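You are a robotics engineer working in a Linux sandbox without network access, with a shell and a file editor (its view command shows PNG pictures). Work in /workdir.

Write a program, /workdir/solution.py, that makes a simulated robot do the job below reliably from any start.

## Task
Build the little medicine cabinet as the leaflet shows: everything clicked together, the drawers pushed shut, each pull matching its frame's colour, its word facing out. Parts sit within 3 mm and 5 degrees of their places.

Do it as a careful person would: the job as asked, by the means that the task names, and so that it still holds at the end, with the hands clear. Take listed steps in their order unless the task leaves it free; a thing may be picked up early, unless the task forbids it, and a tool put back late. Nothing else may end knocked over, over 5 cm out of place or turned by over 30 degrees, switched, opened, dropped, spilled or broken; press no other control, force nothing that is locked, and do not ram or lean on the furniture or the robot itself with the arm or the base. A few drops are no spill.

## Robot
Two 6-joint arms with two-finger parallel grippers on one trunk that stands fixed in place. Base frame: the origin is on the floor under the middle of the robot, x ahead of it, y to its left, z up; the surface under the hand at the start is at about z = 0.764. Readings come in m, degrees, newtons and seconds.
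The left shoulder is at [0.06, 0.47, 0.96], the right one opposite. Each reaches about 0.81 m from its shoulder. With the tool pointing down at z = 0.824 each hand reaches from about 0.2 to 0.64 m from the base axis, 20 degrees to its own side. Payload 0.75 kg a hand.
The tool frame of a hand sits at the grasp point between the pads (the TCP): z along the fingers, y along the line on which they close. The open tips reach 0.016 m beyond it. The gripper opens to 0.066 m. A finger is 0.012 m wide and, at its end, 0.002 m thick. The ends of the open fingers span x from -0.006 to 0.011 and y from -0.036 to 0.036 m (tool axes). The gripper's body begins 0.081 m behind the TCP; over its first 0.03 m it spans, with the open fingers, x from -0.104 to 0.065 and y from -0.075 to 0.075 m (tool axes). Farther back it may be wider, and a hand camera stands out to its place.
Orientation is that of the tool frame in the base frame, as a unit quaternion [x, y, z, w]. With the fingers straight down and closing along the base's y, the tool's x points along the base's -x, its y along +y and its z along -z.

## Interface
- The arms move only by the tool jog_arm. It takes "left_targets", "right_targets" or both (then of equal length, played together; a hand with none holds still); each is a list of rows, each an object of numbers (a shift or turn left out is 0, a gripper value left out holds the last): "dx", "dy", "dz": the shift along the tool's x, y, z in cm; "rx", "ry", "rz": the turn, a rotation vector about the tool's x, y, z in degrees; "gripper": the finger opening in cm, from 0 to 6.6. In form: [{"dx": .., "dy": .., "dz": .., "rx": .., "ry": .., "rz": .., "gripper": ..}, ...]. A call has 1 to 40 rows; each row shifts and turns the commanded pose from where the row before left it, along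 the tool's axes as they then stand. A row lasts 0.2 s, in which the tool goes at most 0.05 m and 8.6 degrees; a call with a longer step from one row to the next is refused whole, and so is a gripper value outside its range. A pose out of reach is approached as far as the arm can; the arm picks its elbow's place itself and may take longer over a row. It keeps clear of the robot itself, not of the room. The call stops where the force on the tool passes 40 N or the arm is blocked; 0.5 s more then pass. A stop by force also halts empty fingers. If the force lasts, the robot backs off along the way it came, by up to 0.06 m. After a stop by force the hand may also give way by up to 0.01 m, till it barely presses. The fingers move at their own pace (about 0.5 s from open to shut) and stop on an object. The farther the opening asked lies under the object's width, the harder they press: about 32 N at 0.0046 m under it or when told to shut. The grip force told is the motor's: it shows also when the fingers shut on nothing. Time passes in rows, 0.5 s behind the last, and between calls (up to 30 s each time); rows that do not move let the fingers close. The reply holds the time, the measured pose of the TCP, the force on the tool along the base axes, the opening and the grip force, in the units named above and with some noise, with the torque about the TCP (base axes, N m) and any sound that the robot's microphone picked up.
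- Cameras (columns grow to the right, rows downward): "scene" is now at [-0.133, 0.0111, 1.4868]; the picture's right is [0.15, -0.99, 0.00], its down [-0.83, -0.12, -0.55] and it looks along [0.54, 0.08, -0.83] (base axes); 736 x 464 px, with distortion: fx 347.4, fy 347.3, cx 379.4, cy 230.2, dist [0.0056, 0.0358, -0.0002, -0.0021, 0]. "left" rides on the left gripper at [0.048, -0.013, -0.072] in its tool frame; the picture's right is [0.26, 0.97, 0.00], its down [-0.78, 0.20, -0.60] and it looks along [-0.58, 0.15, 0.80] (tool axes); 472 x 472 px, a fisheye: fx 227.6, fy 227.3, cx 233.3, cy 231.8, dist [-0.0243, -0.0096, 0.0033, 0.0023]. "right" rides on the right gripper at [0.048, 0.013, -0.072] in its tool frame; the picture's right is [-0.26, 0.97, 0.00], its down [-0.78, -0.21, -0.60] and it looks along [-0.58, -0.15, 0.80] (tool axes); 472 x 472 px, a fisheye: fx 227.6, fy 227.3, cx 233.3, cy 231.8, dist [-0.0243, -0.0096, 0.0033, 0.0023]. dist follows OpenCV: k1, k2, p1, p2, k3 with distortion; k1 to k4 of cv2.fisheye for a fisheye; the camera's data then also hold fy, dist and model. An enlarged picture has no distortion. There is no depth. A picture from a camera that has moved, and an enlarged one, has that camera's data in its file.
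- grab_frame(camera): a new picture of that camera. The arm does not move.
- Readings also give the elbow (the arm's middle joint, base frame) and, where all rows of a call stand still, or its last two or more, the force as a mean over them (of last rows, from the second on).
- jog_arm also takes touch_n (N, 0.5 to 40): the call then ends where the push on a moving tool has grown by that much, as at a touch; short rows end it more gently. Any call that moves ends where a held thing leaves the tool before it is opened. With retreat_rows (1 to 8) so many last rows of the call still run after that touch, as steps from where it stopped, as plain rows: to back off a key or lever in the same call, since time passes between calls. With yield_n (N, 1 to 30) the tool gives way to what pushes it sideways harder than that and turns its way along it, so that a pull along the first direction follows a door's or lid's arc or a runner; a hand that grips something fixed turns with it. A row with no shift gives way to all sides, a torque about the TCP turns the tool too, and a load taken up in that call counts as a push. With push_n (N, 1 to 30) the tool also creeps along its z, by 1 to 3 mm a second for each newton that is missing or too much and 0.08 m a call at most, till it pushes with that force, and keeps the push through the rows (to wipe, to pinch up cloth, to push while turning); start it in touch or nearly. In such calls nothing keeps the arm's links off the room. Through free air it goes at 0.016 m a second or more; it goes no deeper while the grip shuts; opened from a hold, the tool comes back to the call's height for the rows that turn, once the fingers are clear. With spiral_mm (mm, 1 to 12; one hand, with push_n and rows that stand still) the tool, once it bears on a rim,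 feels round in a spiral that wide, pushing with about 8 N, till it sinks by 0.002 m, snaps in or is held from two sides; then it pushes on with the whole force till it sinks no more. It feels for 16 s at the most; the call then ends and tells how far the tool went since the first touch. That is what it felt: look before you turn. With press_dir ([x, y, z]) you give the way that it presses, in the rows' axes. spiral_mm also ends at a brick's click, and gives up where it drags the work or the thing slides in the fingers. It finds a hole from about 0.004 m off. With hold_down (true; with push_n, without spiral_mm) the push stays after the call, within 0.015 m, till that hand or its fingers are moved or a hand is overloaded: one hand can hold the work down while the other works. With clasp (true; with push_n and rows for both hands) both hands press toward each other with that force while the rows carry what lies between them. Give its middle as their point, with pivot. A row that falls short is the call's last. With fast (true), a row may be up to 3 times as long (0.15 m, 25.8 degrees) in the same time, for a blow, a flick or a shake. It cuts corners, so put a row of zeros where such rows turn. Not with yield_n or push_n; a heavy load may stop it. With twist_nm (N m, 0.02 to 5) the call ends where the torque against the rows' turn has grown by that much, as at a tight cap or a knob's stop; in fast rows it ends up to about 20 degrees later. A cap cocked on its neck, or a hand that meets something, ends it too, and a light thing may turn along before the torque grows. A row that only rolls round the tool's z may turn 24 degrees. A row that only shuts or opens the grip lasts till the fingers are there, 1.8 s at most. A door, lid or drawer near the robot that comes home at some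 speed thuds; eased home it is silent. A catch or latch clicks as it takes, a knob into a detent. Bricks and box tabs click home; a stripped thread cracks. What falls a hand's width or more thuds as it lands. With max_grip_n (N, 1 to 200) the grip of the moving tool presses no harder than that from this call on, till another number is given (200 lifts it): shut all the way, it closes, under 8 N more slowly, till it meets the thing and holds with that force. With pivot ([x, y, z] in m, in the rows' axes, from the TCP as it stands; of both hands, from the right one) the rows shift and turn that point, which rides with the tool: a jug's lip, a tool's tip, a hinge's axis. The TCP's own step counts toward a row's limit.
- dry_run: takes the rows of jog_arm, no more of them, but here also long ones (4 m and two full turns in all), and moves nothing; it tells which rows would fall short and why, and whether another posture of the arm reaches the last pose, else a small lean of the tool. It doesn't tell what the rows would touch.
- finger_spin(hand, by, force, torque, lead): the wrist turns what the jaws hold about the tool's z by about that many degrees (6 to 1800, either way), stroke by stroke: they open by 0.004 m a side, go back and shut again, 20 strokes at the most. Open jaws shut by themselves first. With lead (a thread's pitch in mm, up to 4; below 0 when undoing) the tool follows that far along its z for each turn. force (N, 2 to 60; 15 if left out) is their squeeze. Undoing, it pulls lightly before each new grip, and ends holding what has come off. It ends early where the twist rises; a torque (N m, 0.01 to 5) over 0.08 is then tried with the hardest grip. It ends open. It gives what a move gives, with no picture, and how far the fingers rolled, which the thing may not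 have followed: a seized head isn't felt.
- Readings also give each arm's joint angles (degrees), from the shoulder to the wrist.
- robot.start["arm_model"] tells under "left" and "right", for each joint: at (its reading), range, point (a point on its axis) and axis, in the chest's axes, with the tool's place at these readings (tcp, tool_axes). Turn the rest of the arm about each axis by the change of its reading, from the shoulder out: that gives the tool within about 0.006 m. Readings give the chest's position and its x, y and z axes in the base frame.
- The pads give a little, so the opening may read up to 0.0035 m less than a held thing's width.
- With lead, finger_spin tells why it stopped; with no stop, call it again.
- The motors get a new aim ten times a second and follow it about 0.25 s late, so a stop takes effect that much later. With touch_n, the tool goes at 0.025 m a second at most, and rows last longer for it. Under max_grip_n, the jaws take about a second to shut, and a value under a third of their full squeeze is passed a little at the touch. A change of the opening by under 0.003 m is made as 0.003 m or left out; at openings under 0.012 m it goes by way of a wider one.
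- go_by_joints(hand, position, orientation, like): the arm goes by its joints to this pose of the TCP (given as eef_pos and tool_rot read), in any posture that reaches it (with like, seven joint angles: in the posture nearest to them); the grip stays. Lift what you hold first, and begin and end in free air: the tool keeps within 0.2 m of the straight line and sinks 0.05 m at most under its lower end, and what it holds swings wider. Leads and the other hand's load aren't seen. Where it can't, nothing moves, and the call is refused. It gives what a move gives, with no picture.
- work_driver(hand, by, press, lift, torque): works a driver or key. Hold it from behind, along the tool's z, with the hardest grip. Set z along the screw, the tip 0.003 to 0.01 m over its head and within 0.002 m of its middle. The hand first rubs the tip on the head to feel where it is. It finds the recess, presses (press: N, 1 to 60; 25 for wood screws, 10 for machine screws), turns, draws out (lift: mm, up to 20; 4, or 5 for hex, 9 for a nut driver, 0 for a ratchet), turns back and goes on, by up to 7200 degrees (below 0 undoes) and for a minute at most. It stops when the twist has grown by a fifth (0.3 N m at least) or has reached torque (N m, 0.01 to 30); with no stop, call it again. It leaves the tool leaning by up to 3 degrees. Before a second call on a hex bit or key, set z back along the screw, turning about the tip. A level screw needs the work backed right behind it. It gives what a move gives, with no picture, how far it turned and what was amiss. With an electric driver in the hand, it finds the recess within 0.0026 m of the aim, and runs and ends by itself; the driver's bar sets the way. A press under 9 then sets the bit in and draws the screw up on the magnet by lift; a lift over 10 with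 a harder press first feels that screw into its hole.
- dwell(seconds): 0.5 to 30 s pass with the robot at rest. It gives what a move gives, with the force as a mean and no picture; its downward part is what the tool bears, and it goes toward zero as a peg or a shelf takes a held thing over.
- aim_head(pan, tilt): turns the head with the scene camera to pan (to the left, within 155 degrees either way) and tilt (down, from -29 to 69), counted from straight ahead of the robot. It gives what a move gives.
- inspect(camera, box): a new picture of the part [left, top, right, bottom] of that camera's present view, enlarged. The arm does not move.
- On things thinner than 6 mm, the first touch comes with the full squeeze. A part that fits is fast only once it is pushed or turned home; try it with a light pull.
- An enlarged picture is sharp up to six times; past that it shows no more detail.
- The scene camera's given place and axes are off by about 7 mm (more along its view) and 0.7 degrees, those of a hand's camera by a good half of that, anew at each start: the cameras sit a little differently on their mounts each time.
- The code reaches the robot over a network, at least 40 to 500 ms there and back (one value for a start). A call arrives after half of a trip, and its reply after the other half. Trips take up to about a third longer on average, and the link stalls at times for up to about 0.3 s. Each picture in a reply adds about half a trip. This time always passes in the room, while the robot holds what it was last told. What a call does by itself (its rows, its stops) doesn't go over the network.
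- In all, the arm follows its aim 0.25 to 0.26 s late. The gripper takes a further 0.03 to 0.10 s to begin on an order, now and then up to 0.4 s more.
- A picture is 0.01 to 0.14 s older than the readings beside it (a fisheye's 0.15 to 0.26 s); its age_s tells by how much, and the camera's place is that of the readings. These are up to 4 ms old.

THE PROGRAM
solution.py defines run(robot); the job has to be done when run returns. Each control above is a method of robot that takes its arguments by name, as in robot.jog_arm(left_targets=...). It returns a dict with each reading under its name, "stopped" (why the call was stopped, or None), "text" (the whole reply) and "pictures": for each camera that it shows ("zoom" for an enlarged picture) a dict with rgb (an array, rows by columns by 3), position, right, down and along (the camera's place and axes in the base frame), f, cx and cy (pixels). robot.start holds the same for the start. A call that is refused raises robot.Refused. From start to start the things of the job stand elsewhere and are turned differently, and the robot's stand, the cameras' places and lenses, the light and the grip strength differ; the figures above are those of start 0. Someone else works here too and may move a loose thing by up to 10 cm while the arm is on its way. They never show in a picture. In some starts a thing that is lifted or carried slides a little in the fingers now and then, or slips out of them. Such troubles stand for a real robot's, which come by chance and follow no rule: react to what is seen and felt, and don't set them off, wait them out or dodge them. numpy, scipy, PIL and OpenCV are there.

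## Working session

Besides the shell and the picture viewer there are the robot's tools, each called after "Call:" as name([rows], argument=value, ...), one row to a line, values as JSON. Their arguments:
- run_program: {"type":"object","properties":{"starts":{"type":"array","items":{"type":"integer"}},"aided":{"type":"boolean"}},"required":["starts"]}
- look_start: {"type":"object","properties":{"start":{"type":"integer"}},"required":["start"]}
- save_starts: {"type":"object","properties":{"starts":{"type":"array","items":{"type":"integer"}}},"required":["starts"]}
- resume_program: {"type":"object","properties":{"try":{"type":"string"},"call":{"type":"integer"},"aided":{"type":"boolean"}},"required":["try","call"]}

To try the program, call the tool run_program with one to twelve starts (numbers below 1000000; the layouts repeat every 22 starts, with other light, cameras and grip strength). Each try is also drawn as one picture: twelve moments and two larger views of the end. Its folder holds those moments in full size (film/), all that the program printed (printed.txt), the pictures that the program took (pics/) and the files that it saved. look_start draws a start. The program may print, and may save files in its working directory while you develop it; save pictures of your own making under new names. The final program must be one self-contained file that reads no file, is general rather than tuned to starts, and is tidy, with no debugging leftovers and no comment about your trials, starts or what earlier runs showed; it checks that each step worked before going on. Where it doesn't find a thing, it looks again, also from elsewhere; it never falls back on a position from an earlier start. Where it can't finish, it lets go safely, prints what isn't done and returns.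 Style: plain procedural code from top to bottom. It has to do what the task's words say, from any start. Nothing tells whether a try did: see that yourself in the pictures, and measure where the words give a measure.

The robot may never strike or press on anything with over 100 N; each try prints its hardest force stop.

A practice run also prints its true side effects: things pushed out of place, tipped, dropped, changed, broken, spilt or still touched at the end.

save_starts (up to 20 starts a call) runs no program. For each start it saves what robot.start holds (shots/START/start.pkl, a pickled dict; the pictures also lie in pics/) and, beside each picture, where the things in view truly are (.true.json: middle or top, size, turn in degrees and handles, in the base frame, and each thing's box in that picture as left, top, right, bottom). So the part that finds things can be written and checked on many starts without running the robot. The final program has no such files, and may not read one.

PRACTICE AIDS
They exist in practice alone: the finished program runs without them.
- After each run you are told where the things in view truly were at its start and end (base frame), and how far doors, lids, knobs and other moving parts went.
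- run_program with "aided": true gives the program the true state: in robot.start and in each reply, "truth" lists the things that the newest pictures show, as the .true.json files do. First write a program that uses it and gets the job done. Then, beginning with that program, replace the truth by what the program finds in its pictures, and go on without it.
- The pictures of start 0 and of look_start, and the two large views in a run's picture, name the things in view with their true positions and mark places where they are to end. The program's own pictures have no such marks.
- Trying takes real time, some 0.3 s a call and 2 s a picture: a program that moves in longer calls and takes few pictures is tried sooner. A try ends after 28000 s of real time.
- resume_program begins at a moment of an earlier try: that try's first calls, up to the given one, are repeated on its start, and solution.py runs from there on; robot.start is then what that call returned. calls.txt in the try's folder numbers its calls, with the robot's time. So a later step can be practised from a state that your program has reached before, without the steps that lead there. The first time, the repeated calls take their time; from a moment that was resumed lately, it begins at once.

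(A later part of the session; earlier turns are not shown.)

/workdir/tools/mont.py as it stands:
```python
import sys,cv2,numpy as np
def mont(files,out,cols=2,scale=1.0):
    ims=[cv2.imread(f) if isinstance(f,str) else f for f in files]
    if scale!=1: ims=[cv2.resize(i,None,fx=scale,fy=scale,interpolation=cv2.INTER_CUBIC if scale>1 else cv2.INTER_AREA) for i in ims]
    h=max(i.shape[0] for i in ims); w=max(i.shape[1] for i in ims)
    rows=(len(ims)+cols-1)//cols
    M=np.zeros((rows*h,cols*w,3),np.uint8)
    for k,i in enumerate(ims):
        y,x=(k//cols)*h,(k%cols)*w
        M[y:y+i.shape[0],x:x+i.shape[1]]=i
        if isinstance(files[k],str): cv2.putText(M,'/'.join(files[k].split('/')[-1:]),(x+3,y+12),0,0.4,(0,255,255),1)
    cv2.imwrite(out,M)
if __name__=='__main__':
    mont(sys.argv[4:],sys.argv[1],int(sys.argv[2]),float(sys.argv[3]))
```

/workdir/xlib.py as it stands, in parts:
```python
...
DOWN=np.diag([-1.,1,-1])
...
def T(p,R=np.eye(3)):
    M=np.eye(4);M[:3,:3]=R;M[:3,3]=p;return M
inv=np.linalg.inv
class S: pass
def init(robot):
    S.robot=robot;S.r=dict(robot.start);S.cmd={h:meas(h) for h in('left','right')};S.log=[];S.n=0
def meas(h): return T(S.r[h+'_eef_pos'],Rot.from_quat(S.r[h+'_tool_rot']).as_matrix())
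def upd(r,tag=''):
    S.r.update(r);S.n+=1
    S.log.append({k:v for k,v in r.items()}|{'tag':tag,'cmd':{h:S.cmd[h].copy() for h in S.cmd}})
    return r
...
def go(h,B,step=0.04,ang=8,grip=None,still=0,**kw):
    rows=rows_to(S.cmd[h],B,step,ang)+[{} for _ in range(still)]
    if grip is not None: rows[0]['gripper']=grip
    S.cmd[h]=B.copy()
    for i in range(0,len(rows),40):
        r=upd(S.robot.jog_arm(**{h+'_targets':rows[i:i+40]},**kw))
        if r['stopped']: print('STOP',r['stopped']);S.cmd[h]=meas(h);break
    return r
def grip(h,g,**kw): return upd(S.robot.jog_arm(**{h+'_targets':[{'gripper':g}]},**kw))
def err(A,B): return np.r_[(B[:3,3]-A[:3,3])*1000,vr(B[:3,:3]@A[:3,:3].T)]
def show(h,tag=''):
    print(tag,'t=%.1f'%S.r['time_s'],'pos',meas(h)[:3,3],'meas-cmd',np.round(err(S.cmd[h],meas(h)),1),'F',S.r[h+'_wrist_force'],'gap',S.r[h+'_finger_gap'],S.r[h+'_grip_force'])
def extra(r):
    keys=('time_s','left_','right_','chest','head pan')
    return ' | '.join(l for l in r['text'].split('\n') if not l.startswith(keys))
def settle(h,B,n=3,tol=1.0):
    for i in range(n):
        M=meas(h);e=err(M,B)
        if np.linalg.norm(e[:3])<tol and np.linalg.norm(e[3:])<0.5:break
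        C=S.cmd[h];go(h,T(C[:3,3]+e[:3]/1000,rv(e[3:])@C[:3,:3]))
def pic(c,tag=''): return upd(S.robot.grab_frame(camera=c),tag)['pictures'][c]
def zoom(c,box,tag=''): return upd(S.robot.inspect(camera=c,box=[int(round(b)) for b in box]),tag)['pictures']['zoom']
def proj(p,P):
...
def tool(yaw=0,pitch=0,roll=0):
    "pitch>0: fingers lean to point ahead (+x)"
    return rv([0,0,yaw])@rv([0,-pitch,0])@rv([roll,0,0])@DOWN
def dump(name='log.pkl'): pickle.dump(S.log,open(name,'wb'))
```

```bash
cd /workdir; head -n -1 runs/005_start0/printed.txt | cut -c1-420 | sed 's/gap.*//'; ls runs/005_start0 runs/005_start0/pics; python3 tools/mont.py out/a.png 2 1.4 runs/005_start0/pics/05*.png
```

```text
 t=2.2 pos [ 0.3532 -0.2778  1.0478] meas-cmd [ 3.2  2.2 -2.2  0.5  0.3 -0.2] F [6.0, 3.4, 3.3] 
zero t=3.0 pos [ 0.3523 -0.2783  1.0479] meas-cmd [ 2.3  1.7 -2.1  0.3  0.3 -0.1] F [6.4, 3.8, 1.9] 
zero t=4.0 pos [ 0.3522 -0.2784  1.0478] meas-cmd [ 2.2  1.6 -2.2  0.3  0.3 -0.1] F [5.1, 4.1, 1.9] 
zero t=4.9 pos [ 0.3522 -0.2785  1.0478] meas-cmd [ 2.2  1.5 -2.2  0.3  0.3 -0.1] F [4.7, 4.7, 2.0] 
right joints allow a turn about the tool's z of: [140.0, -200.0] ['stopped', 'text', 'time_s', 'left_eef_pos', 'left_tool_rot', 'left_wrist_force', 'left_mean force', 'left_torque', 'left_finger_
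 t=6.9 pos [0.3753 0.2237 0.9188] meas-cmd [-4.7  3.7 -1.2  0.5  0.3 -0.2] F [-4.2, 3.4, 0.2] 
 t=9.5 pos [0.3806 0.219  0.9185] meas-cmd [ 0.2 -0.3 -2.6  0.6 -0.1 -0.3] F [4.3, -4.0, 1.4] 
(1, 0, 0) t=10.3 pos [0.3813 0.2202 0.9181] meas-cmd [-1.1  0.9 -3.   0.6 -0.1 -0.1] F [-1.1, -1.2, -0.8] 
(1, 0, 0) t=11.1 pos [0.3818 0.2216 0.9182] meas-cmd [-2.6  2.3 -2.9  0.6 -0.  -0.1] F [-4.4, 3.0, -2.1] 
(1, 0, 0) t=11.9 pos [0.3837 0.2221 0.9192] meas-cmd [-2.7  2.8 -1.9  0.5 -0.1 -0.1] F [-5.1, 3.4, -1.1] 
(1, 0, 0) t=12.8 pos [0.3868 0.2213 0.9203] meas-cmd [-1.6  2.  -0.8  0.5 -0.3 -0.1] F [-5.4, 3.7, -1.4] 
(1, 0, 0) t=13.7 pos [0.3892 0.2218 0.9203] meas-cmd [-1.2  2.5 -0.8  0.5 -0.3 -0.1] F [-5.1, 4.3, -0.5] 
(-1, 0, 0) t=14.5 pos [0.3892 0.2218 0.9201] meas-cmd [ 0.8  2.5 -1.   0.6 -0.1 -0.1] F [-3.1, 2.4, -0.7] 
(-1, 0, 0) t=15.3 pos [0.3892 0.2217 0.9201] meas-cmd [ 2.8  2.4 -1.   0.5 -0.1 -0. ] F [3.1, -2.4, 0.0] 
(-1, 0, 0) t=16.1 pos [0.3869 0.2209 0.9186] meas-cmd [ 2.5  1.6 -2.5  0.7  0.1 -0.1] F [3.7, -2.7, 1.4] 
(-1, 0, 0) t=17.0 pos [0.3846 0.2204 0.9171] meas-cmd [ 2.2  1.1 -4.   0.8  0.2 -0.1] F [6.0, -4.0, 0.5] 
(-1, 0, 0) t=17.8 pos [0.3827 0.2213 0.9146] meas-cmd [ 2.3  2.  -6.5  1.   0.5 -0.1] F [5.9, -5.7, -0.9] 
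(-1, 0, 0) t=18.6 pos [0.381  0.2202 0.9145] meas-cmd [ 2.6  0.9 -6.6  1.   0.5 -0.1] F [6.4, -5.1, -0.5] 
(-1, 0, 0) t=19.4 pos [0.3786 0.2205 0.9147] meas-cmd [ 2.2  1.2 -6.4  1.   0.6 -0.1] F [6.9, -4.8, -1.1] 
(-1, 0, 0) t=20.3 pos [0.3768 0.2206 0.9154] meas-cmd [ 2.4  1.3 -5.7  1.   0.5 -0.1] F [6.8, -5.2, -1.2] 
(0, 1, 0) t=21.1 pos [0.3758 0.2214 0.9154] meas-cmd [ 1.4  0.1 -5.7  1.   0.5 -0.1] F [6.5, -6.2, -0.8] 
(0, 1, 0) t=21.9 pos [0.3752 0.223  0.9151] meas-cmd [ 0.8 -0.3 -6.   1.   0.5 -0.1] F [6.6, -6.5, 0.1] 
(0, 1, 0) t=22.7 pos [0.3755 0.2248 0.9155] meas-cmd [ 1.1 -0.5 -5.6  1.   0.5 -0.1] F [5.7, -4.7, -0.2] 
(0, 1, 0) t=23.6 pos [0.3752 0.227  0.9156] meas-cmd [ 0.8 -0.3 -5.5  1.   0.5 -0.1] F [5.8, -4.8, -0.7] 
(0, 1, 0) t=24.4 pos [0.3749 0.2285 0.916 ] meas-cmd [ 0.5 -0.8 -5.1  1.   0.5 -0.1] F [6.6, -4.5, -1.5] 
(0, -1, 0) t=25.2 pos [0.3748 0.2286 0.916 ] meas-cmd [ 0.4  1.3 -5.1  1.   0.5 -0.1] F [3.6, -2.4, -1.5] 
(0, -1, 0) t=26.0 pos [0.3747 0.2283 0.9161] meas-cmd [ 0.3  3.  -5.   1.   0.5 -0.1] F [1.4, 0.1, -3.1] 
(0, -1, 0) t=26.8 pos [0.3737 0.227  0.9162] meas-cmd [-0.7  3.7 -4.9  1.   0.3 -0.1] F [-2.1, 1.9, -1.9] 
(0, -1, 0) t=27.7 pos [0.3739 0.2253 0.917 ] meas-cmd [-0.5  4.  -4.1  0.8  0.2 -0.1] F [-4.0, 3.4, -2.0] 
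(0, -1, 0) t=28.5 pos [0.3739 0.2224 0.9188] meas-cmd [-0.5  3.1 -2.3  0.7 -0.  -0.1] F [-4.9, 2.5, -1.6] 
(0, -1, 0) t=29.3 pos [0.3745 0.2209 0.9199] meas-cmd [ 0.1  3.6 -1.2  0.5 -0.1 -0.1] F [-4.8, 4.5, -1.2] 
(0, -1, 0) t=30.1 pos [0.3745 0.2189 0.9201] meas-cmd [ 0.1  3.6 -1.   0.5 -0.1 -0. ] F [-5.2, 4.0, -1.9] 
(0, -1, 0) t=30.9 pos [0.3742 0.2172 0.9203] meas-cmd [-0.2  3.9 -0.8  0.5 -0.1 -0. ] F [-5.5, 4.7, -1.4] 
(0, 0, 1) t=31.8 pos [0.3738 0.2175 0.9207] meas-cmd [-0.6  4.2 -2.4  0.7  0.1 -0. ] F [-4.3, 3.7, -0.9] 
(0, 0, 1) t=32.6 pos [0.3745 0.2168 0.922 ] meas-cmd [ 0.1  3.5 -3.1  0.7  0.1 -0. ] F [-4.0, 4.2, -1.2] 
(0, 0, 1) t=33.4 pos [0.3738 0.2172 0.9224] meas-cmd [-0.6  3.9 -4.7  0.8  0.2 -0. ] F [-3.1, 2.7, -2.4] 
(0, 0, 1) t=34.3 pos [0.3744 0.2169 0.9242] meas-cmd [ 0.   3.6 -4.9  0.8  0.2 -0. ] F [-3.0, 2.9, -2.4] 
(0, 0, 1) t=35.1 pos [0.3739 0.2173 0.9244] meas-cmd [-0.5  4.  -6.7  1.   0.3 -0. ] F [-2.4, 1.4, -1.9] 
(0, 0, 1) t=35.9 pos [0.3743 0.2171 0.9264] meas-cmd [-0.1  3.8 -6.7  1.   0.5 -0. ] F [-2.2, 2.2, -2.6] 
(0, 0, -1) t=36.8 pos [0.3744 0.217  0.9266] meas-cmd [ 0.   3.7 -4.5  1.   0.3 -0. ] F [0.2, -0.4, -0.2] 
(0, 0, -1) t=37.6 pos [0.3744 0.2158 0.9266] meas-cmd [ 0.   2.5 -2.5  0.9  0.2 -0. ] F [0.0, 0.2, -0.7] 
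(0, 0, -1) t=38.4 pos [0.3751 0.2151 0.9265] meas-cmd [ 0.7  1.8 -0.6  0.7  0.1 -0. ] F [-1.2, 0.6, 0.5] 
(0, 0, -1) t=39.2 pos [0.3762 0.2143 0.9266] meas-cmd [ 1.8  1.   1.5  0.3 -0.2 -0. ] F [0.1, 0.4, 1.0] 
(0, 0, -1) t=40.0 pos [0.3774 0.2136 0.9263] meas-cmd [ 3.   0.3  3.2  0.2 -0.6 -0. ] F [1.4, -0.4, 2.2] 
(0, 0, -1) t=40.9 pos [0.3771 0.2135 0.9248] meas-cmd [ 2.7  0.2  3.7  0.2 -0.6 -0. ] F [1.8, -1.0, 3.4] 
(0, 0, -1) t=41.7 pos [0.3765 0.2142 0.9227] meas-cmd [ 2.1  0.9  3.6  0.2 -0.6 -0. ] F [0.9, -0.8, 2.7] 
(0, 0, -1) t=42.5 pos [0.3761 0.2142 0.9207] meas-cmd [ 1.7  0.9  3.6  0.2 -0.6 -0. ] F [0.7, -0.8, 3.2] 
(0, 0, -1) t=43.3 pos [0.3766 0.2138 0.9187] meas-cmd [ 2.2  0.5  3.6  0.2 -0.6 -0. ] F [0.6, -1.0, 2.6] 
(0, 0, -1) t=44.2 pos [0.3763 0.2139 0.917 ] meas-cmd [ 1.9  0.6  3.9  0.2 -0.7 -0. ] F [0.3, -0.1, 2.2] 
{'position': array([0.3277, 0.2021, 0.9891]), 'right': array([-0.2568,  0.9664, -0.0126]), 'down': array([0.7732, 0.2133, 0.5973]), 'along': array([ 0.58  ,  0.1437, -0.8019]), 'f': 281.4, 'cx': 229.1, 'cy': 225.5, 'age_s': 0.219} (472, 472, 3)
{'position': array([0.3277, 0.2021, 0.9891]), 'right': array([-0.2568,  0.9664, -0.0125]), 'down': array([0.7732, 0.2132, 0.5972]), 'along': array([ 0.5799,  0.1437, -0.8019]), 'f': 247.4, 'cx': 530.4, 'cy': 530.4, 'age_s': 0.21} (472, 472, 3)
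{'position': array([0.3277, 0.2022, 0.989 ]), 'right': array([-0.2567,  0.9664, -0.0124]), 'down': array([0.7733, 0.2132, 0.5972]), 'along': array([ 0.5798,  0.1438, -0.802 ]), 'f': 1253.8, 'cx': 196.0, 'cy': 481.4, 'age_s': 0.223} (472, 472, 3)
runs/005_start0:
calls.txt
film
film.png
log.pkl
pics
printed.txt
solution.py

runs/005_start0/pics:
000_left.json
000_left.png
000_right.json
000_right.png
000_scene.json
000_scene.png
058_left.json
058_left.png
059_zoom.json
059_zoom.png
060_zoom.json
060_zoom.png
061_zoom.json
061_zoom.png
```

View /workdir/out/a.png

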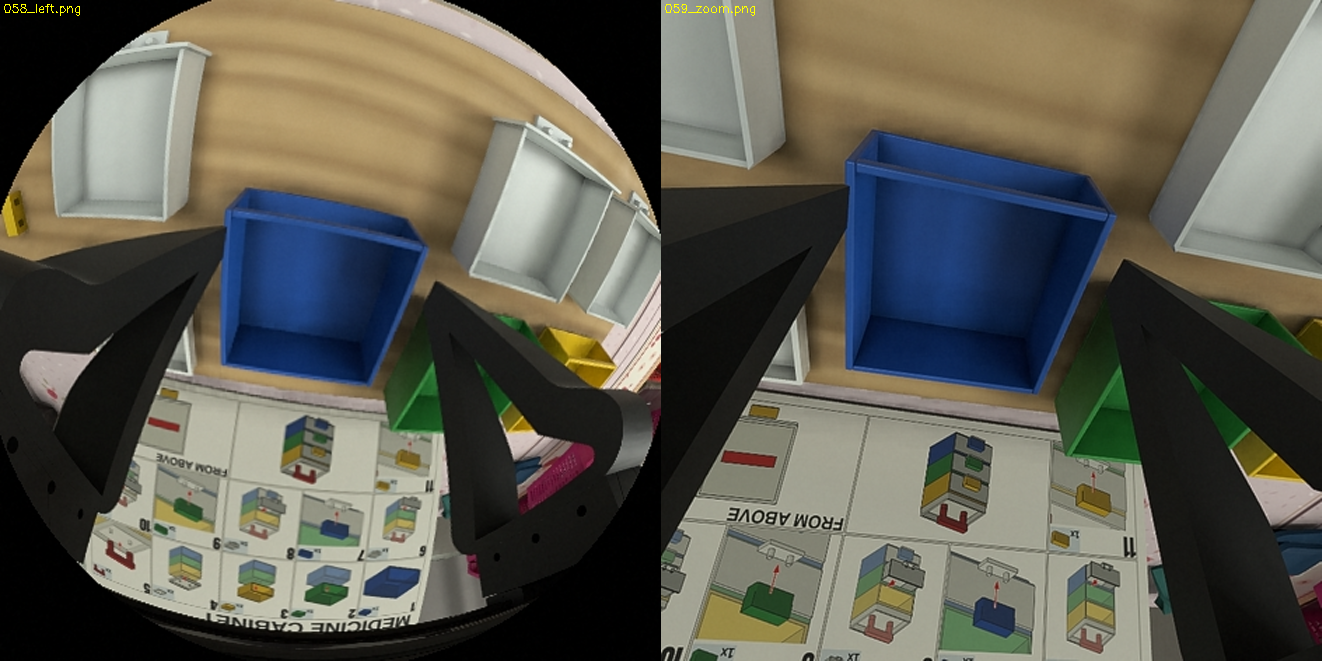

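```bash
cd /workdir; cat >> xlib.py <<'E'
def zoom_at(c,P,size,tag=''):
    p=dict(S.robot.start['pictures'][c]) if not hasattr(S,'cam') or c not in S.cam else dict(S.cam[c])
    if c!='scene':
        if not hasattr(S,'mount'): S.mount={}
        p0=S.p0[c];M=meas(c)@p0[1]
        p=dict(p0[0]);p.update(position=M[:3,3],right=M[:3,0],down=M[:3,1],along=M[:3,2])
    u,v=proj(p,P)[0];h=size/2*p['f']/np.linalg.norm(P-p['position']);h=max(h,8)
    H,W=p['rgb'].shape[:2]
    return zoom(c,[max(0,u-h*W/H),max(0,v-h),min(W,u+h*W/H),min(H,v+h)],tag)
def camT(p): return T(p['position'],np.c_[p['right'],p['down'],p['along']])
def cams():
    S.p0={};S.cam={}
    for c in('left','right'):
        p=pic(c);S.p0[c]=(p,inv(meas(c))@camT(p))
    S.cam['scene']=pic('scene')
def truth(name,k=0): return [t for t in S.r['truth'] if t['name']==name][k]
def tp(*names):
    for t in S.r['truth']:
        if any(n in t['name'] for n in names): print('   ',t['name'],t['centre'],t['yaw'],t['tilt'],t.get('foot_top_z'))
def end():
    dump();print('.'*1600)
E
cat > e2.py <<'E'
def run(robot):
    init(robot)
    go('right',T([0.35,-0.28,1.05],DOWN))
    upd(robot.aim_head(pan=14,tilt=45));cams()
    # close look at drawer
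    B=T([0.26,0.37,0.86],DOWN);go('left',T([0.26,0.37,1.0],DOWN));go('left',B)
    zoom_at('left',np.array([0.34,0.37,0.79]),0.17);zoom_at('left',np.array([0.283,0.37,0.78]),0.06)
    go('left',T([0.505,0.316,0.9],DOWN),grip=3.0)
    B=T([0.505,0.316,0.87],DOWN);go('left',B);settle('left',B)
    zoom_at('left',np.array([0.505,0.34,0.81]),0.17)
    B=T([0.505,0.316,0.818],DOWN);go('left',B);show('left');zoom_at('left',np.array([0.505,0.34,0.81]),0.17)
    r=grip('left',0);show('left');print(extra(r));
    go('left',T([0.505,0.316,0.92],DOWN));show('left');pic('scene');tp('green drawer frame')
    zoom_at('left',np.array([0.505,0.34,0.91]),0.17)
    go('left',T([0.36,0.25,1.08],tool(0,-30)));show('left')
    zoom_at('scene',np.array([0.36,0.30,1.06]),0.17);tp('green drawer frame')
    go('left',T([0.28,0.2,1.05],tool(90,0)));show('left')
    go('left',T([0.28,0.2,1.05],tool(-30,0)));show('left')
    go('right',T([0.3,0.0,0.93],tool(60,100)));show('right')
    pic('right');tp('green drawer frame');c=np.array(truth('green drawer frame')['centre'])
    zoom_at('right',c,0.17)
    zoom_at('right',c+[-0.05,-0.05,-0.025],0.05)
    pic('scene')
    end()
E
cat xlib.py e2.py > solution.py
```

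```text
(no output)
```

Call:
run_program(starts=[0], aided=true)

```text
start 0: the program ran to its end; ended at 28 s after 28 calls; force stops 0; side effects: pd green is still touched; picture: runs/006_start0/film.png
truly, at the start (base frame, m): blue drawer frame middle [0.445, 0.22, 0.801], turned -90.0 degrees; small drawer middle [0.34, 0.515, 0.794], turned -90.0 degrees; small drawer middle [0.34, 0.37, 0.794], turned -90.0 degrees; small drawer middle [0.34, 0.07, 0.794], turned -90.0 degrees; green drawer frame middle [0.505, 0.37, 0.8], turned -90.0 degrees; yellow drawer frame middle [0.505, 0.515, 0.8], turned -90.0 degrees; cabinet top middle [0.505, 0.07, 0.783], turned -90.0 degrees; carrying handle middle [0.54, -0.07, 0.794], turned -90.0 degrees; blue drawer pull middle [0.274, -0.076, 0.781], turned 165.0 degrees; green drawer pull middle [0.488, -0.024, 0.781], turned 57.0 degrees; yellow drawer pull middle [0.414, -0.082, 0.781], turned 6.0 degrees; medicine cabinet kit board middle [0.415, 0.22, 0.768], turned -90.0 degrees; medicine cabinet leaflet middle [0.707, 0.207, 0.897], turned -92.0 degrees
truly, at the end (base frame, m): blue drawer frame middle [0.445, 0.22, 0.801], turned -90.0 degrees; small drawer middle [0.34, 0.515, 0.794], turned -90.0 degrees; small drawer middle [0.34, 0.37, 0.794], turned -90.0 degrees; small drawer middle [0.34, 0.07, 0.794], turned -90.0 degrees; green drawer frame middle [0.311, 0.249, 1.025], turned -123.0 degrees; yellow drawer frame middle [0.505, 0.515, 0.8], turned -90.0 degrees; cabinet top middle [0.505, 0.07, 0.783], turned -90.0 degrees; carrying handle middle [0.54, -0.07, 0.794], turned -90.0 degrees; blue drawer pull middle [0.274, -0.076, 0.781], turned 165.0 degrees; green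 drawer pull middle [0.488, -0.024, 0.781], turned 57.0 degrees; yellow drawer pull middle [0.414, -0.082, 0.781], turned 6.0 degrees; medicine cabinet kit board middle [0.415, 0.22, 0.768], turned -90.0 degrees; yellow t-shirt middle [0.377, -0.427, 0.775], its own corners (two of the hem, then the upper outer ends) [[0.486, -0.4, 0.777], [0.485, -0.475, 0.772], [0.406, -0.494, 0.773], [0.406, -0.364, 0.775]], the middle of its top edge [0.488, -0.423, 0.773], 29% lying open
truly, parts that move: right tool box catch turns from 0 (shut) to 100 (open) degrees: 0 at the start, 0 to 0 on the way, 0 at the end
.6  4.1  0.1 -0.6 -0.1] F [-0.7, 0.3, 3.1] gap 0.003 32.1
left joints allow a turn about the tool's z of: [190.0, -150.0]
 t=14.9 pos [0.5025 0.3174 0.9072] meas-cmd [ -2.5   1.4 -12.8   0.8   1.5   0.1] F [-0.4, 0.2, -4.7] gap 0.003 31.9
    green drawer frame [0.502, 0.373, 0.888] -93.0 3 [0.857, 0.92]
 t=17.0 pos [0.3633 0.2489 1.0668] meas-cmd [  3.3  -1.1 -13.2   1.4   1.   -0.2] F [0.9, -0.9, -3.2] gap 0.003 31.4
    green drawer frame [0.352, 0.304, 1.051] -93.0 31 [0.995, 1.106]
 t=20.5 pos [0.2821 0.1983 1.0454] meas-cmd [ 2.1 -1.7 -4.6  0.9 -0.2 -0.2] F [5.1, -5.3, 2.5] gap 0.003 32.4
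 t=24.1 pos [0.2813 0.1992 1.0449] meas-cmd [ 1.3 -0.8 -5.1  0.9 -0.2  0.2] F [3.0, -3.4, -0.1] gap 0.003 31.8
 t=27.5 pos [ 0.3142 -0.0737  0.97  ] meas-cmd [ 14.2 -73.7  40.  -13.3  23.4 -12. ] F [0.7, 1.4, 2.8] gap 0.066 0.1
    green drawer frame [0.311, 0.249, 1.025] -123.0 3 [0.994, 1.056]
................................................................................................................................................................................................................................................................................................................................................................................................................................................................................................................................................................................................................................................................................................................................................................................................................................................................................................................................................................................................................................................................................................................................................................................................................................................................................................................................................................................................................................................................................................................................................................................................................................................................
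```

```bash
cd /workdir; sed -i "s/print('.'\*1600)/print(' '*1500)/" xlib.py; cat runs/006_start0/printed.txt | cut -c1-200 | head -4; ls runs/006_start0/pics | grep png | tr '\n' ' '; python3 tools/mont.py out/a.png 3 1 $(ls runs/006_start0/pics/*zoom.png) $(ls runs/006_start0/pics/*scene.png | tail -1)
```

```text
 t=12.3 pos [0.508  0.3146 0.8233] meas-cmd [ 3.  -1.4  5.3 -0.1 -0.5 -0.1] F [1.4, -1.2, 1.0] gap 0.03 0.0
 t=13.5 pos [0.508  0.3154 0.8221] meas-cmd [ 3.  -0.6  4.1  0.1 -0.6 -0.1] F [-0.7, 0.3, 3.1] gap 0.003 32.1
left joints allow a turn about the tool's z of: [190.0, -150.0]
 t=14.9 pos [0.5025 0.3174 0.9072] meas-cmd [ -2.5   1.4 -12.8   0.8   1.5   0.1] F [-0.4, 0.2, -4.7] gap 0.003 31.9
000_left.png 000_right.png 000_scene.png 003_left.png 004_right.png 005_scene.png 008_zoom.png 009_zoom.png 014_zoom.png 016_zoom.png 020_scene.png 021_zoom.png 023_zoom.png 029_right.png 030_zoom.png 031_zoom.png 032_scene.png 
```

View /workdir/out/a.png

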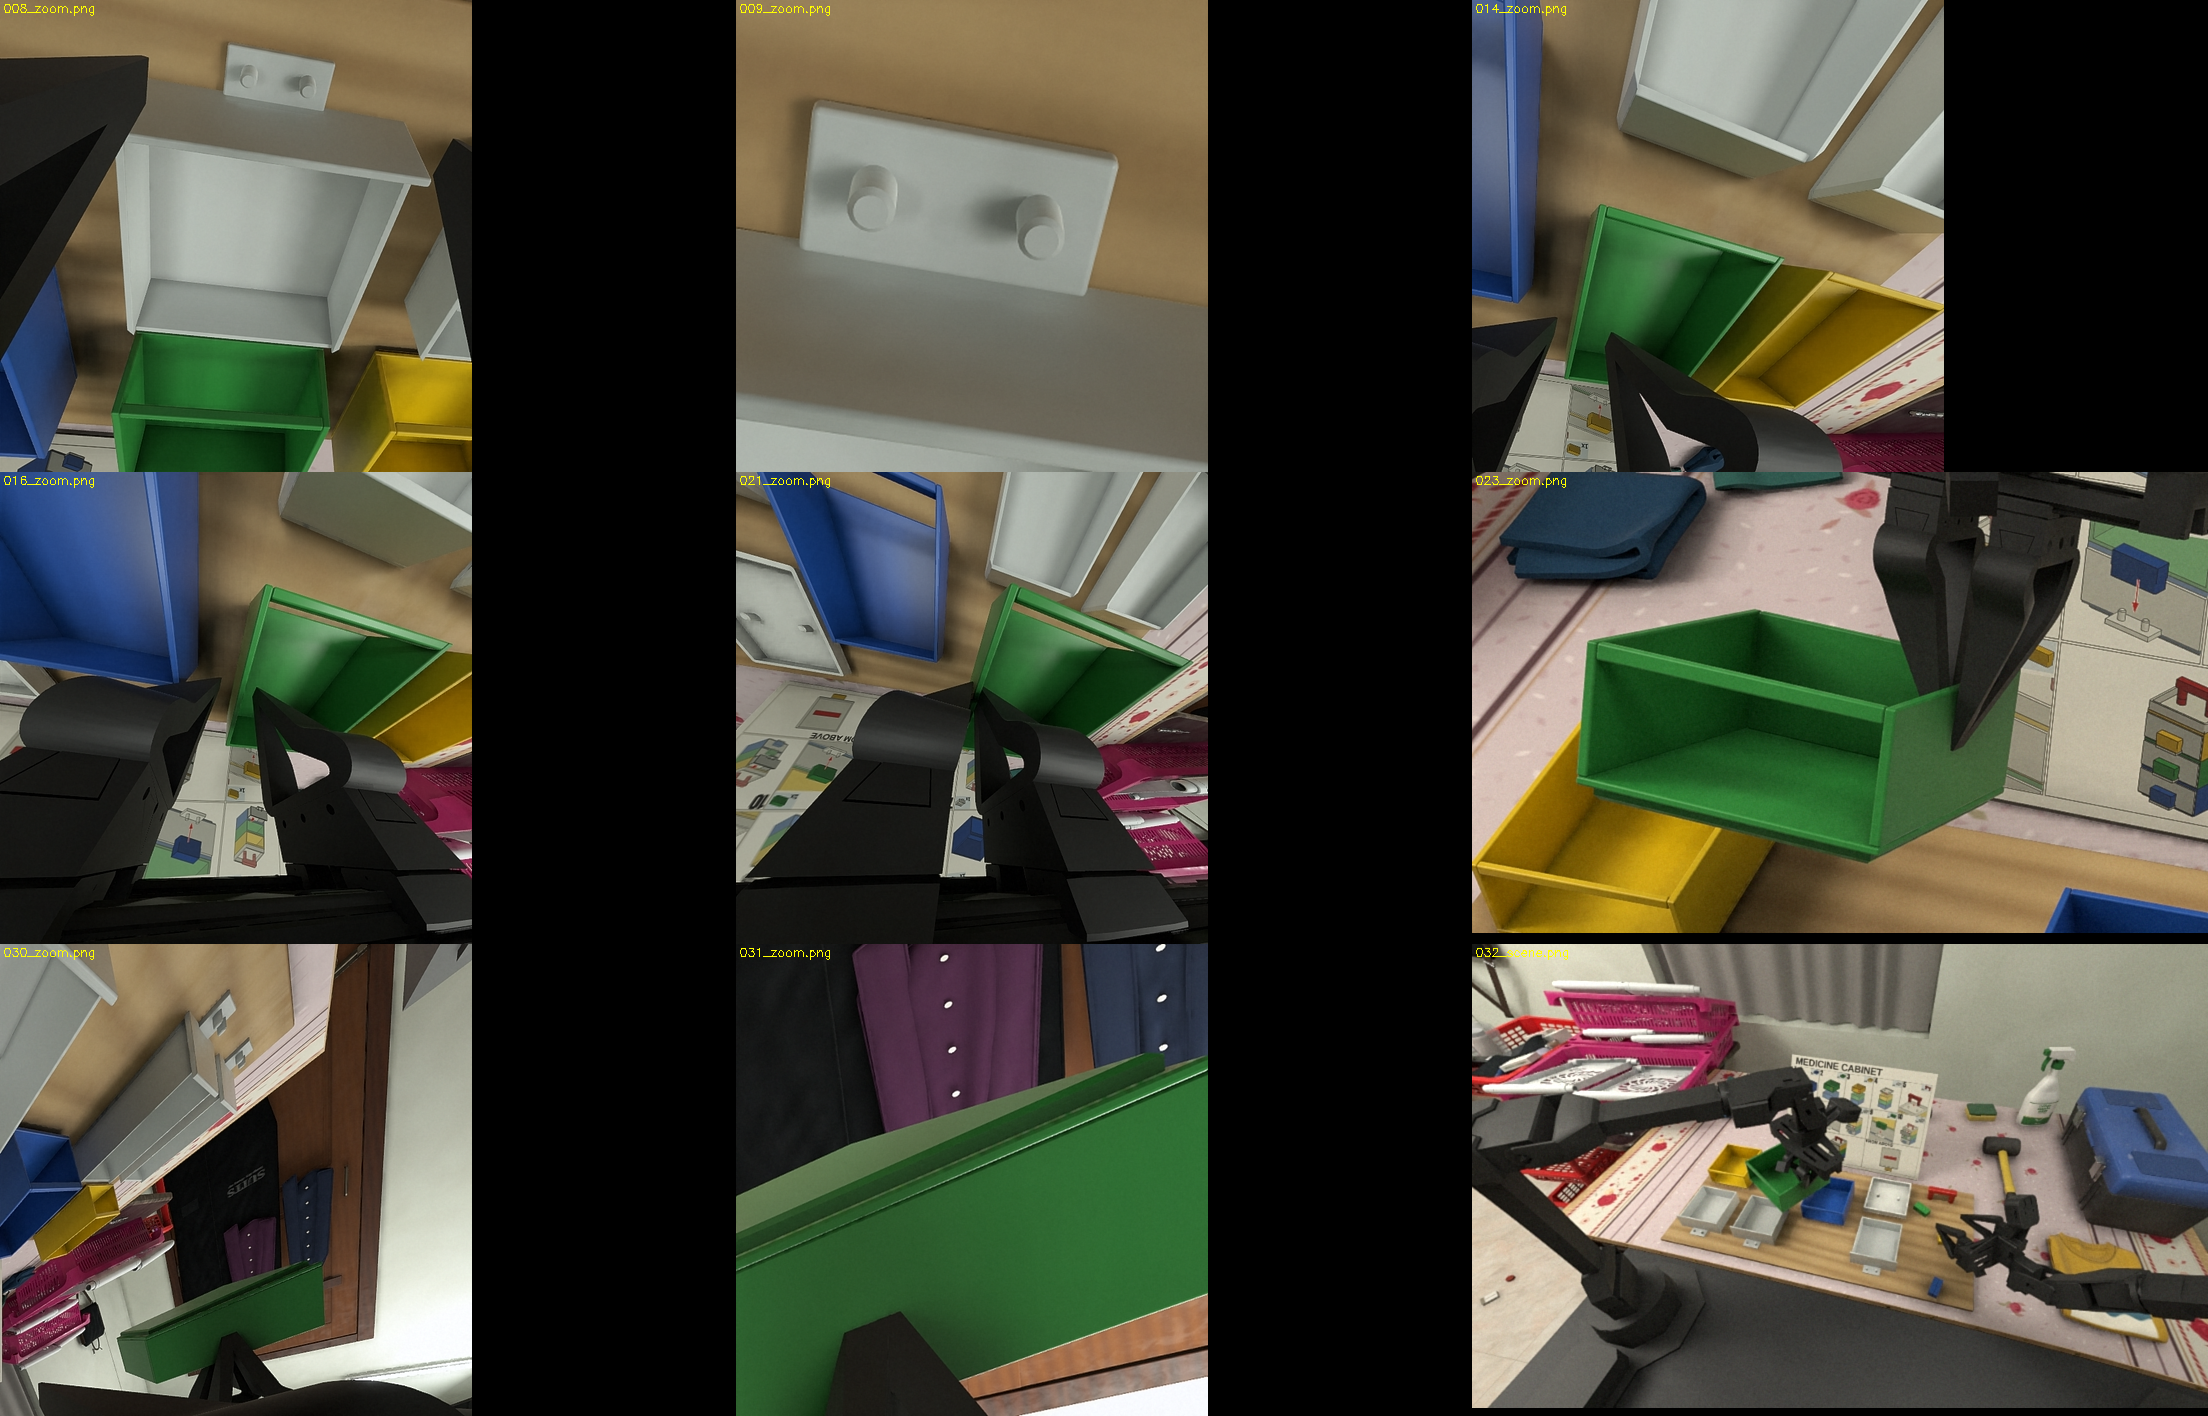

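```bash
cd /workdir; cat >> xlib.py <<'E'
def view(h,P,dist,R,size,tag='',lift=None):
    "put the hand camera at dist from P looking at it, tool orientation R"
    m=S.p0[h][1];P=np.array(P,float)
    pos=P-R@m[:3,2]*dist-R@m[:3,3]
    if lift:
        C=S.cmd[h].copy();C[2,3]=lift;go(h,C);go(h,T([pos[0],pos[1],lift],R))
    go(h,T(pos,R));return zoom_at(h,P,size,tag)
E
cat > e3.py <<'E'
def run(robot):
    init(robot)
    go('right',T([0.35,-0.28,1.05],DOWN))
    upd(robot.aim_head(pan=14,tilt=45));cams()
    for P,name in(([0.445,0.22,0.8],'blue'),([0.335,0.37,0.79],'drawer'),([0.505,0.37,0.8],'green')):
        for yaw,pitch in((0,0),(-70,10),(-120,0),(60,0),(-20,-25)):
            view('left',P,0.22,tool(yaw,pitch),0.17,name)
        zoom_at('scene',np.array(P),0.15,name)
    for yaw,pitch in((-40,0),(-80,10),(-120,0),(-50,-10)):
        view('left',[0.505,0.07,0.785],0.22,tool(yaw,pitch),0.17,'top')
    go('left',T([0.35,0.35,1.0],DOWN))
    for yaw,pitch in((0,0),(40,10),(100,0),(20,25)):
        view('right',[0.54,-0.07,0.795],0.17,tool(yaw,pitch),0.1,'handle')
    for yaw,pitch in((0,0),(40,10),(100,0),(150,10),(-40,10)):
        view('right',[0.414,-0.082,0.781],0.15,tool(yaw,pitch),0.06,'pull')
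    # pick up the yellow pull by its ends
    R=tool(6+90)
    go('right',T([0.414,-0.082,0.86],R));B=T([0.414,-0.082,0.81],R);go('right',B);settle('right',B)
    zoom_at('right',np.array([0.414,-0.082,0.781]),0.1)
    B=T([0.414,-0.082,0.79],R);go('right',B);show('right')
    grip('right',0);show('right');zoom_at('right',np.array([0.414,-0.082,0.781]),0.1)
    go('right',T([0.414,-0.082,0.95],R));tp('yellow drawer pull')
    go('right',T([0.3,-0.1,1.1],tool(90,0)));go('right',T([0.3,-0.05,1.15],tool(100,110)));show('right');pic('scene');tp('yellow drawer pull')
    # blue frame fixed?
    go('left',T([0.445,0.22,0.9],DOWN),grip=0);go('left',T([0.445,0.22,0.81],DOWN));
    r=go('left',T([0.445,0.285,0.81],DOWN),step=0.005,touch_n=10);show('left');print(extra(r));tp('blue drawer frame')
    go('left',T([0.445,0.25,0.81],DOWN));go('left',T([0.445,0.25,0.95],DOWN));pic('scene');tp('blue drawer frame')
    c=np.array(truth('yellow drawer pull')['centre'])
    go('left',T([0.3,0.25,1.1],DOWN),grip=6.6)
    view('left',c,0.2,tool(-90,70),0.07,'pullu');show('left')
    end()
E
cat xlib.py e3.py > solution.py
```

```text
(no output)
```

Call:
run_program(starts=[0], aided=true)

```text
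start 0: the program ran to its end; ended at 113 s after 87 calls; force stops 2, the hardest at 49 N; side effects: pd drawer2 is still touched; picture: runs/007_start0/film.png
truly, at the start (base frame, m): blue drawer frame middle [0.445, 0.22, 0.801], turned -90.0 degrees; small drawer middle [0.34, 0.515, 0.794], turned -90.0 degrees; small drawer middle [0.34, 0.37, 0.794], turned -90.0 degrees; small drawer middle [0.34, 0.07, 0.794], turned -90.0 degrees; green drawer frame middle [0.505, 0.37, 0.8], turned -90.0 degrees; yellow drawer frame middle [0.505, 0.515, 0.8], turned -90.0 degrees; cabinet top middle [0.505, 0.07, 0.783], turned -90.0 degrees; carrying handle middle [0.54, -0.07, 0.794], turned -90.0 degrees; blue drawer pull middle [0.274, -0.076, 0.781], turned 165.0 degrees; green drawer pull middle [0.488, -0.024, 0.781], turned 57.0 degrees; yellow drawer pull middle [0.414, -0.082, 0.781], turned 6.0 degrees; medicine cabinet kit board middle [0.415, 0.22, 0.768], turned -90.0 degrees; medicine cabinet leaflet middle [0.707, 0.207, 0.897], turned -92.0 degrees
truly, at the end (base frame, m): blue drawer frame middle [0.353, 0.239, 0.801], turned -92.0 degrees; small drawer middle [0.343, 0.52, 0.794], turned -89.0 degrees; small drawer middle [0.344, 0.375, 0.794], turned -89.0 degrees; small drawer middle [0.387, 0.035, 0.794], turned -98.0 degrees; green drawer frame middle [0.509, 0.376, 0.8], turned -89.0 degrees; yellow drawer frame middle [0.507, 0.521, 0.8], turned -89.0 degrees; cabinet top middle [0.525, 0.075, 0.783], turned -87.0 degrees; carrying handle middle [0.548, -0.063, 0.794], turned -89.0 degrees; blue drawer pull middle [0.283, -0.072, 0.781], turned 166.0 degrees; green drawer pull middle [0.496, -0.018, 0.781], turned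 58.0 degrees; yellow drawer pull middle [0.424, -0.079, 0.781], turned 16.0 degrees; medicine cabinet kit board middle [0.42, 0.226, 0.768], turned -89.0 degrees; medicine cabinet leaflet middle [0.707, 0.207, 0.897], turned -92.0 degrees; rubber mallet middle [0.66, -0.25, 0.793], turned 6.0 degrees; right tool box catch middle [0.638, -0.427, 0.896], turned to 0.0 degrees (shut 0.0, open 100.0); yellow t-shirt middle [0.377, -0.427, 0.775], its own corners (two of the hem, then the upper outer ends) [[0.486, -0.4, 0.777], [0.485, -0.475, 0.772], [0.406, -0.494, 0.773], [0.406, -0.364, 0.775]], the middle of its top edge [0.488, -0.423, 0.773], 29% lying open
truly, parts that move: right tool box catch turns from 0 (shut) to 100 (open) degrees: 0 at the start, 0 to 0 on the way, 0 at the end
6 0.0
 t=95.1 pos [ 0.4263 -0.0902  0.7893] meas-cmd [ 12.3  -8.2  -0.7   2.2   8.1 121.3] F [-2.8, -3.5, 2.0] gap 0.0659 0.0
    yellow drawer pull [0.424, -0.079, 0.781] 16.0 90 [0.773, 0.789]
 t=98.3 pos [ 0.4505 -0.0907  0.9661] meas-cmd [ 150.5  -40.7 -183.9  -44.3 -108.6   80.4] F [2.1, 3.3, 0.2] gap 0.066 0.0
    yellow drawer pull [0.424, -0.079, 0.781] 16.0 90 [0.773, 0.789]
 t=104.6 pos [0.4472 0.285  0.8016] meas-cmd [ 2.2  0.  -8.4  0.8  0.9  0.1] F [6.8, -3.7, -2.7] gap 0.0 25.0
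left joints allow a turn about the tool's z of: [200.0, -150.0] | stops so far: 1, the hardest at 40 N
    blue drawer frame [0.353, 0.239, 0.801] -92.0 0 [0.773, 0.829]
    blue drawer frame [0.353, 0.239, 0.801] -92.0 0 [0.773, 0.829]
STOP stopped in row 14 (left hand): the force on the tool passed its limit at 49 N (the readings are from after the stop); the commanded pose is now the measured one
 t=112.4 pos [0.416  0.0337 0.8232] meas-cmd [0. 0. 0. 0. 0. 0.] F [4.7, -3.0, -0.6] gap 0.066 0.2
```

```bash
cd /workdir; cat runs/007_start0/printed.txt | cut -c1-250 | head -6;  cat > tools/logv.py <<'E'
import pickle,sys,numpy as np
sys.path.insert(0,'/workdir')
from xlib import *
L=pickle.load(open(sys.argv[1]+'/log.pkl','rb'))
for i,r in enumerate(L):
    if 'left_eef_pos' not in r: continue
    s=f"{i+1} {r['tag']} {r['time_s']:.1f} "
    for h in('left','right'):
        M=T(r[h+'_eef_pos'],Rot.from_quat(r[h+'_tool_rot']).as_matrix());e=err(r['cmd'][h],M)
        s+=f"{h[0]} {np.linalg.norm(e[:3]):.0f}mm {np.linalg.norm(e[3:]):.0f}deg {r[h+'_joint angles']} " if np.linalg.norm(e[3:])>3 or np.linalg.norm(e[:3])>15 else ''
    x=extra(r)
    if 'mm' in s and not r['tag']: print(s,x[:330])
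E
python3 tools/logv.py runs/007_start0 | head -12
```

```text
 t=94.4 pos [ 0.4267 -0.0903  0.7891] meas-cmd [ 12.7  -8.3  -0.9   2.3   8.  121.2] F [-14.9, -16.5, 32.8] gap 0.066 0.0
 t=95.1 pos [ 0.4263 -0.0902  0.7893] meas-cmd [ 12.3  -8.2  -0.7   2.2   8.1 121.3] F [-2.8, -3.5, 2.0] gap 0.0659 0.0
    yellow drawer pull [0.424, -0.079, 0.781] 16.0 90 [0.773, 0.789]
 t=98.3 pos [ 0.4505 -0.0907  0.9661] meas-cmd [ 150.5  -40.7 -183.9  -44.3 -108.6   80.4] F [2.1, 3.3, 0.2] gap 0.066 0.0
    yellow drawer pull [0.424, -0.079, 0.781] 16.0 90 [0.773, 0.789]
 t=104.6 pos [0.4472 0.285  0.8016] meas-cmd [ 2.2  0.  -8.4  0.8  0.9  0.1] F [6.8, -3.7, -2.7] gap 0.0 25.0
64  82.8 r 53mm 99deg [46.5, 51.6, 0.0, 53.5, 1.0, 84.5, -175.0]  right hand out of reach, approached as far as the arm can: row 10 (row 10: joint 6 at its end (1 is at the shoulder); short by 0.002 m and 6.0 degrees) | right joints allow a turn about the tool's z of: [350.0, 0.0]
66  83.8 r 36mm 126deg [46.6, 51.6, 0.0, 53.4, 0.9, 84.5, -175.1]  right hand out of reach, approached as far as the arm can: row 1 (row 1: joint 6 at its end (1 is at the shoulder); short by 0.003 m and 7.0 degrees) | right joints allow a turn about the tool's z of: [350.0, 0.0]
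67  84.8 r 21mm 124deg [46.7, 53.1, 0.0, 57.4, 0.7, 77.9, -173.7]  right joints allow a turn about the tool's z of: [350.0, 0.0]
68  88.7 r 42mm 128deg [47.5, 46.4, 0.0, 70.4, 0.6, 64.7, -52.0]  right joints allow a turn about the tool's z of: [220.0, -120.0]
69  89.5 r 53mm 127deg [46.3, 45.4, 0.0, 69.7, 1.5, 67.8, -49.1]  right joints allow a turn about the tool's z of: [220.0, -120.0]
70  90.4 r 51mm 126deg [45.7, 43.3, 0.0, 70.7, 4.6, 69.1, -51.0]  right joints allow a turn about the tool's z of: [220.0, -120.0]
72  94.4 r 15mm 121deg [45.9, 51.9, 0.0, 59.8, 0.2, 75.2, -171.5]  right joints allow a turn about the tool's z of: [350.0, 0.0]
73  95.1 r 15mm 122deg [46.0, 51.9, 0.0, 59.7, 0.1, 75.3, -171.5]  right joints allow a turn about the tool's z of: [340.0, 0.0] | stops so far: 1, the hardest at 40 N | stopped in row 1 (right hand): the force on the tool passed its limit at 40 N (the readings are from after the stop); the commanded pose is now the measured one
75  96.7 r 25mm 122deg [46.1, 52.0, 0.0, 28.5, 0.1, 106.1, -171.5]  right joints allow a turn about the tool's z of: [340.0, 0.0] | stops so far: 1, the hardest at 40 N
76  97.5 r 199mm 126deg [44.2, 56.8, 0.0, 14.8, 0.0, 114.9, -172.2]  right hand out of reach, approached as far as the arm can: row 1 (row 1: the arm is stretched; short by 0.01 m and 0.0 degrees) | right joints allow a turn about the tool's z of: [340.0, 0.0] | stops so far: 1, the hardest at 40 N
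77  98.3 r 241mm 142deg [44.2, 57.3, 0.0, 14.9, 0.0, 115.2, -172.2]  right hand out of reach, approached as far as the arm can: row 1 (row 1: the arm is stretched; short by 0.005 m and 7.0 degrees) | right joints allow a turn about the tool's z of: [340.0, 0.0] | stops so far: 1, the hardest at 40 N
79  100.2 r 246mm 142deg [44.2, 57.3, 0.0, 16.0, 0.0, 114.6, -172.2]  left joints allow a turn about the tool's z of: [200.0, -140.0] | stops so far: 1, the hardest at 40 N
```

View /workdir/runs/007_start0/film.png

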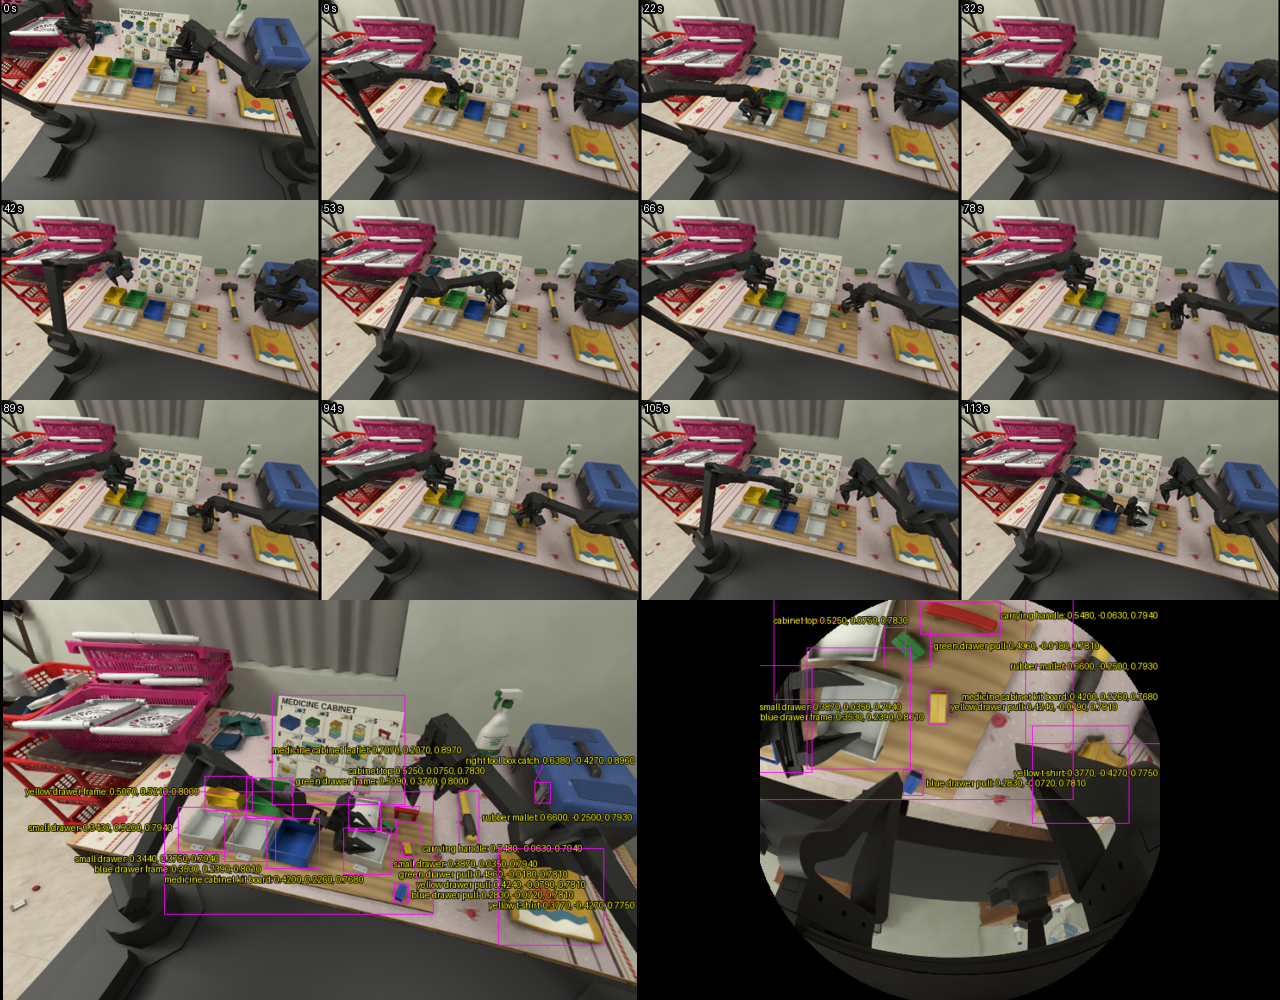

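```bash
cd /workdir; python3 - <<'E'
import pickle
from xlib import *
L=pickle.load(open('runs/007_start0/log.pkl','rb'))
last=None
for i,r in enumerate(L):
    t=[t for t in r.get('truth',[]) if t['name']=='blue drawer frame']
    if t and t[0]['centre']!=last: last=t[0]['centre'];print(i+1,r.get('time_s'),r['tag'],last,t[0]['yaw'])
    if 38<=i<=48 and 'left_eef_pos' in r: print('   ',i+1,r['time_s'],r['left_eef_pos'],extra(r)[:100])
E
python3 tools/mont.py out/a.png 5 0.7 $(ls runs/007_start0/pics/*zoom.png | grep -v -e xx | tail -n +19 | head -15)
```

```text
1 2.2  [0.445, 0.22, 0.801] -90.0
    39 52.8 [0.4305, 0.1055, 0.8875] left joints allow a turn about the tool's z of: [180.0, -170.0]
41 54.8  [0.347, 0.234, 0.801] -92.0
    41 54.8 [0.4691, 0.1621, 0.8619] left joints allow a turn about the tool's z of: [120.0, -220.0]
    43 56.9 [0.5275, 0.1519, 0.8875] left joints allow a turn about the tool's z of: [90.0, -260.0]
    45 59.5 [0.4528, 0.1038, 0.8987] left joints allow a turn about the tool's z of: [160.0, -180.0]
    47 61.9 [0.354, 0.3464, 0.9988] left joints allow a turn about the tool's z of: [190.0, -150.0]
    48 64.4 [0.353, 0.3472, 0.9986] right joints allow a turn about the tool's z of: [130.0, -210.0]
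68 88.7  [0.348, 0.231, 0.801] -92.0
72 94.4  [0.353, 0.239, 0.801] -92.0
```

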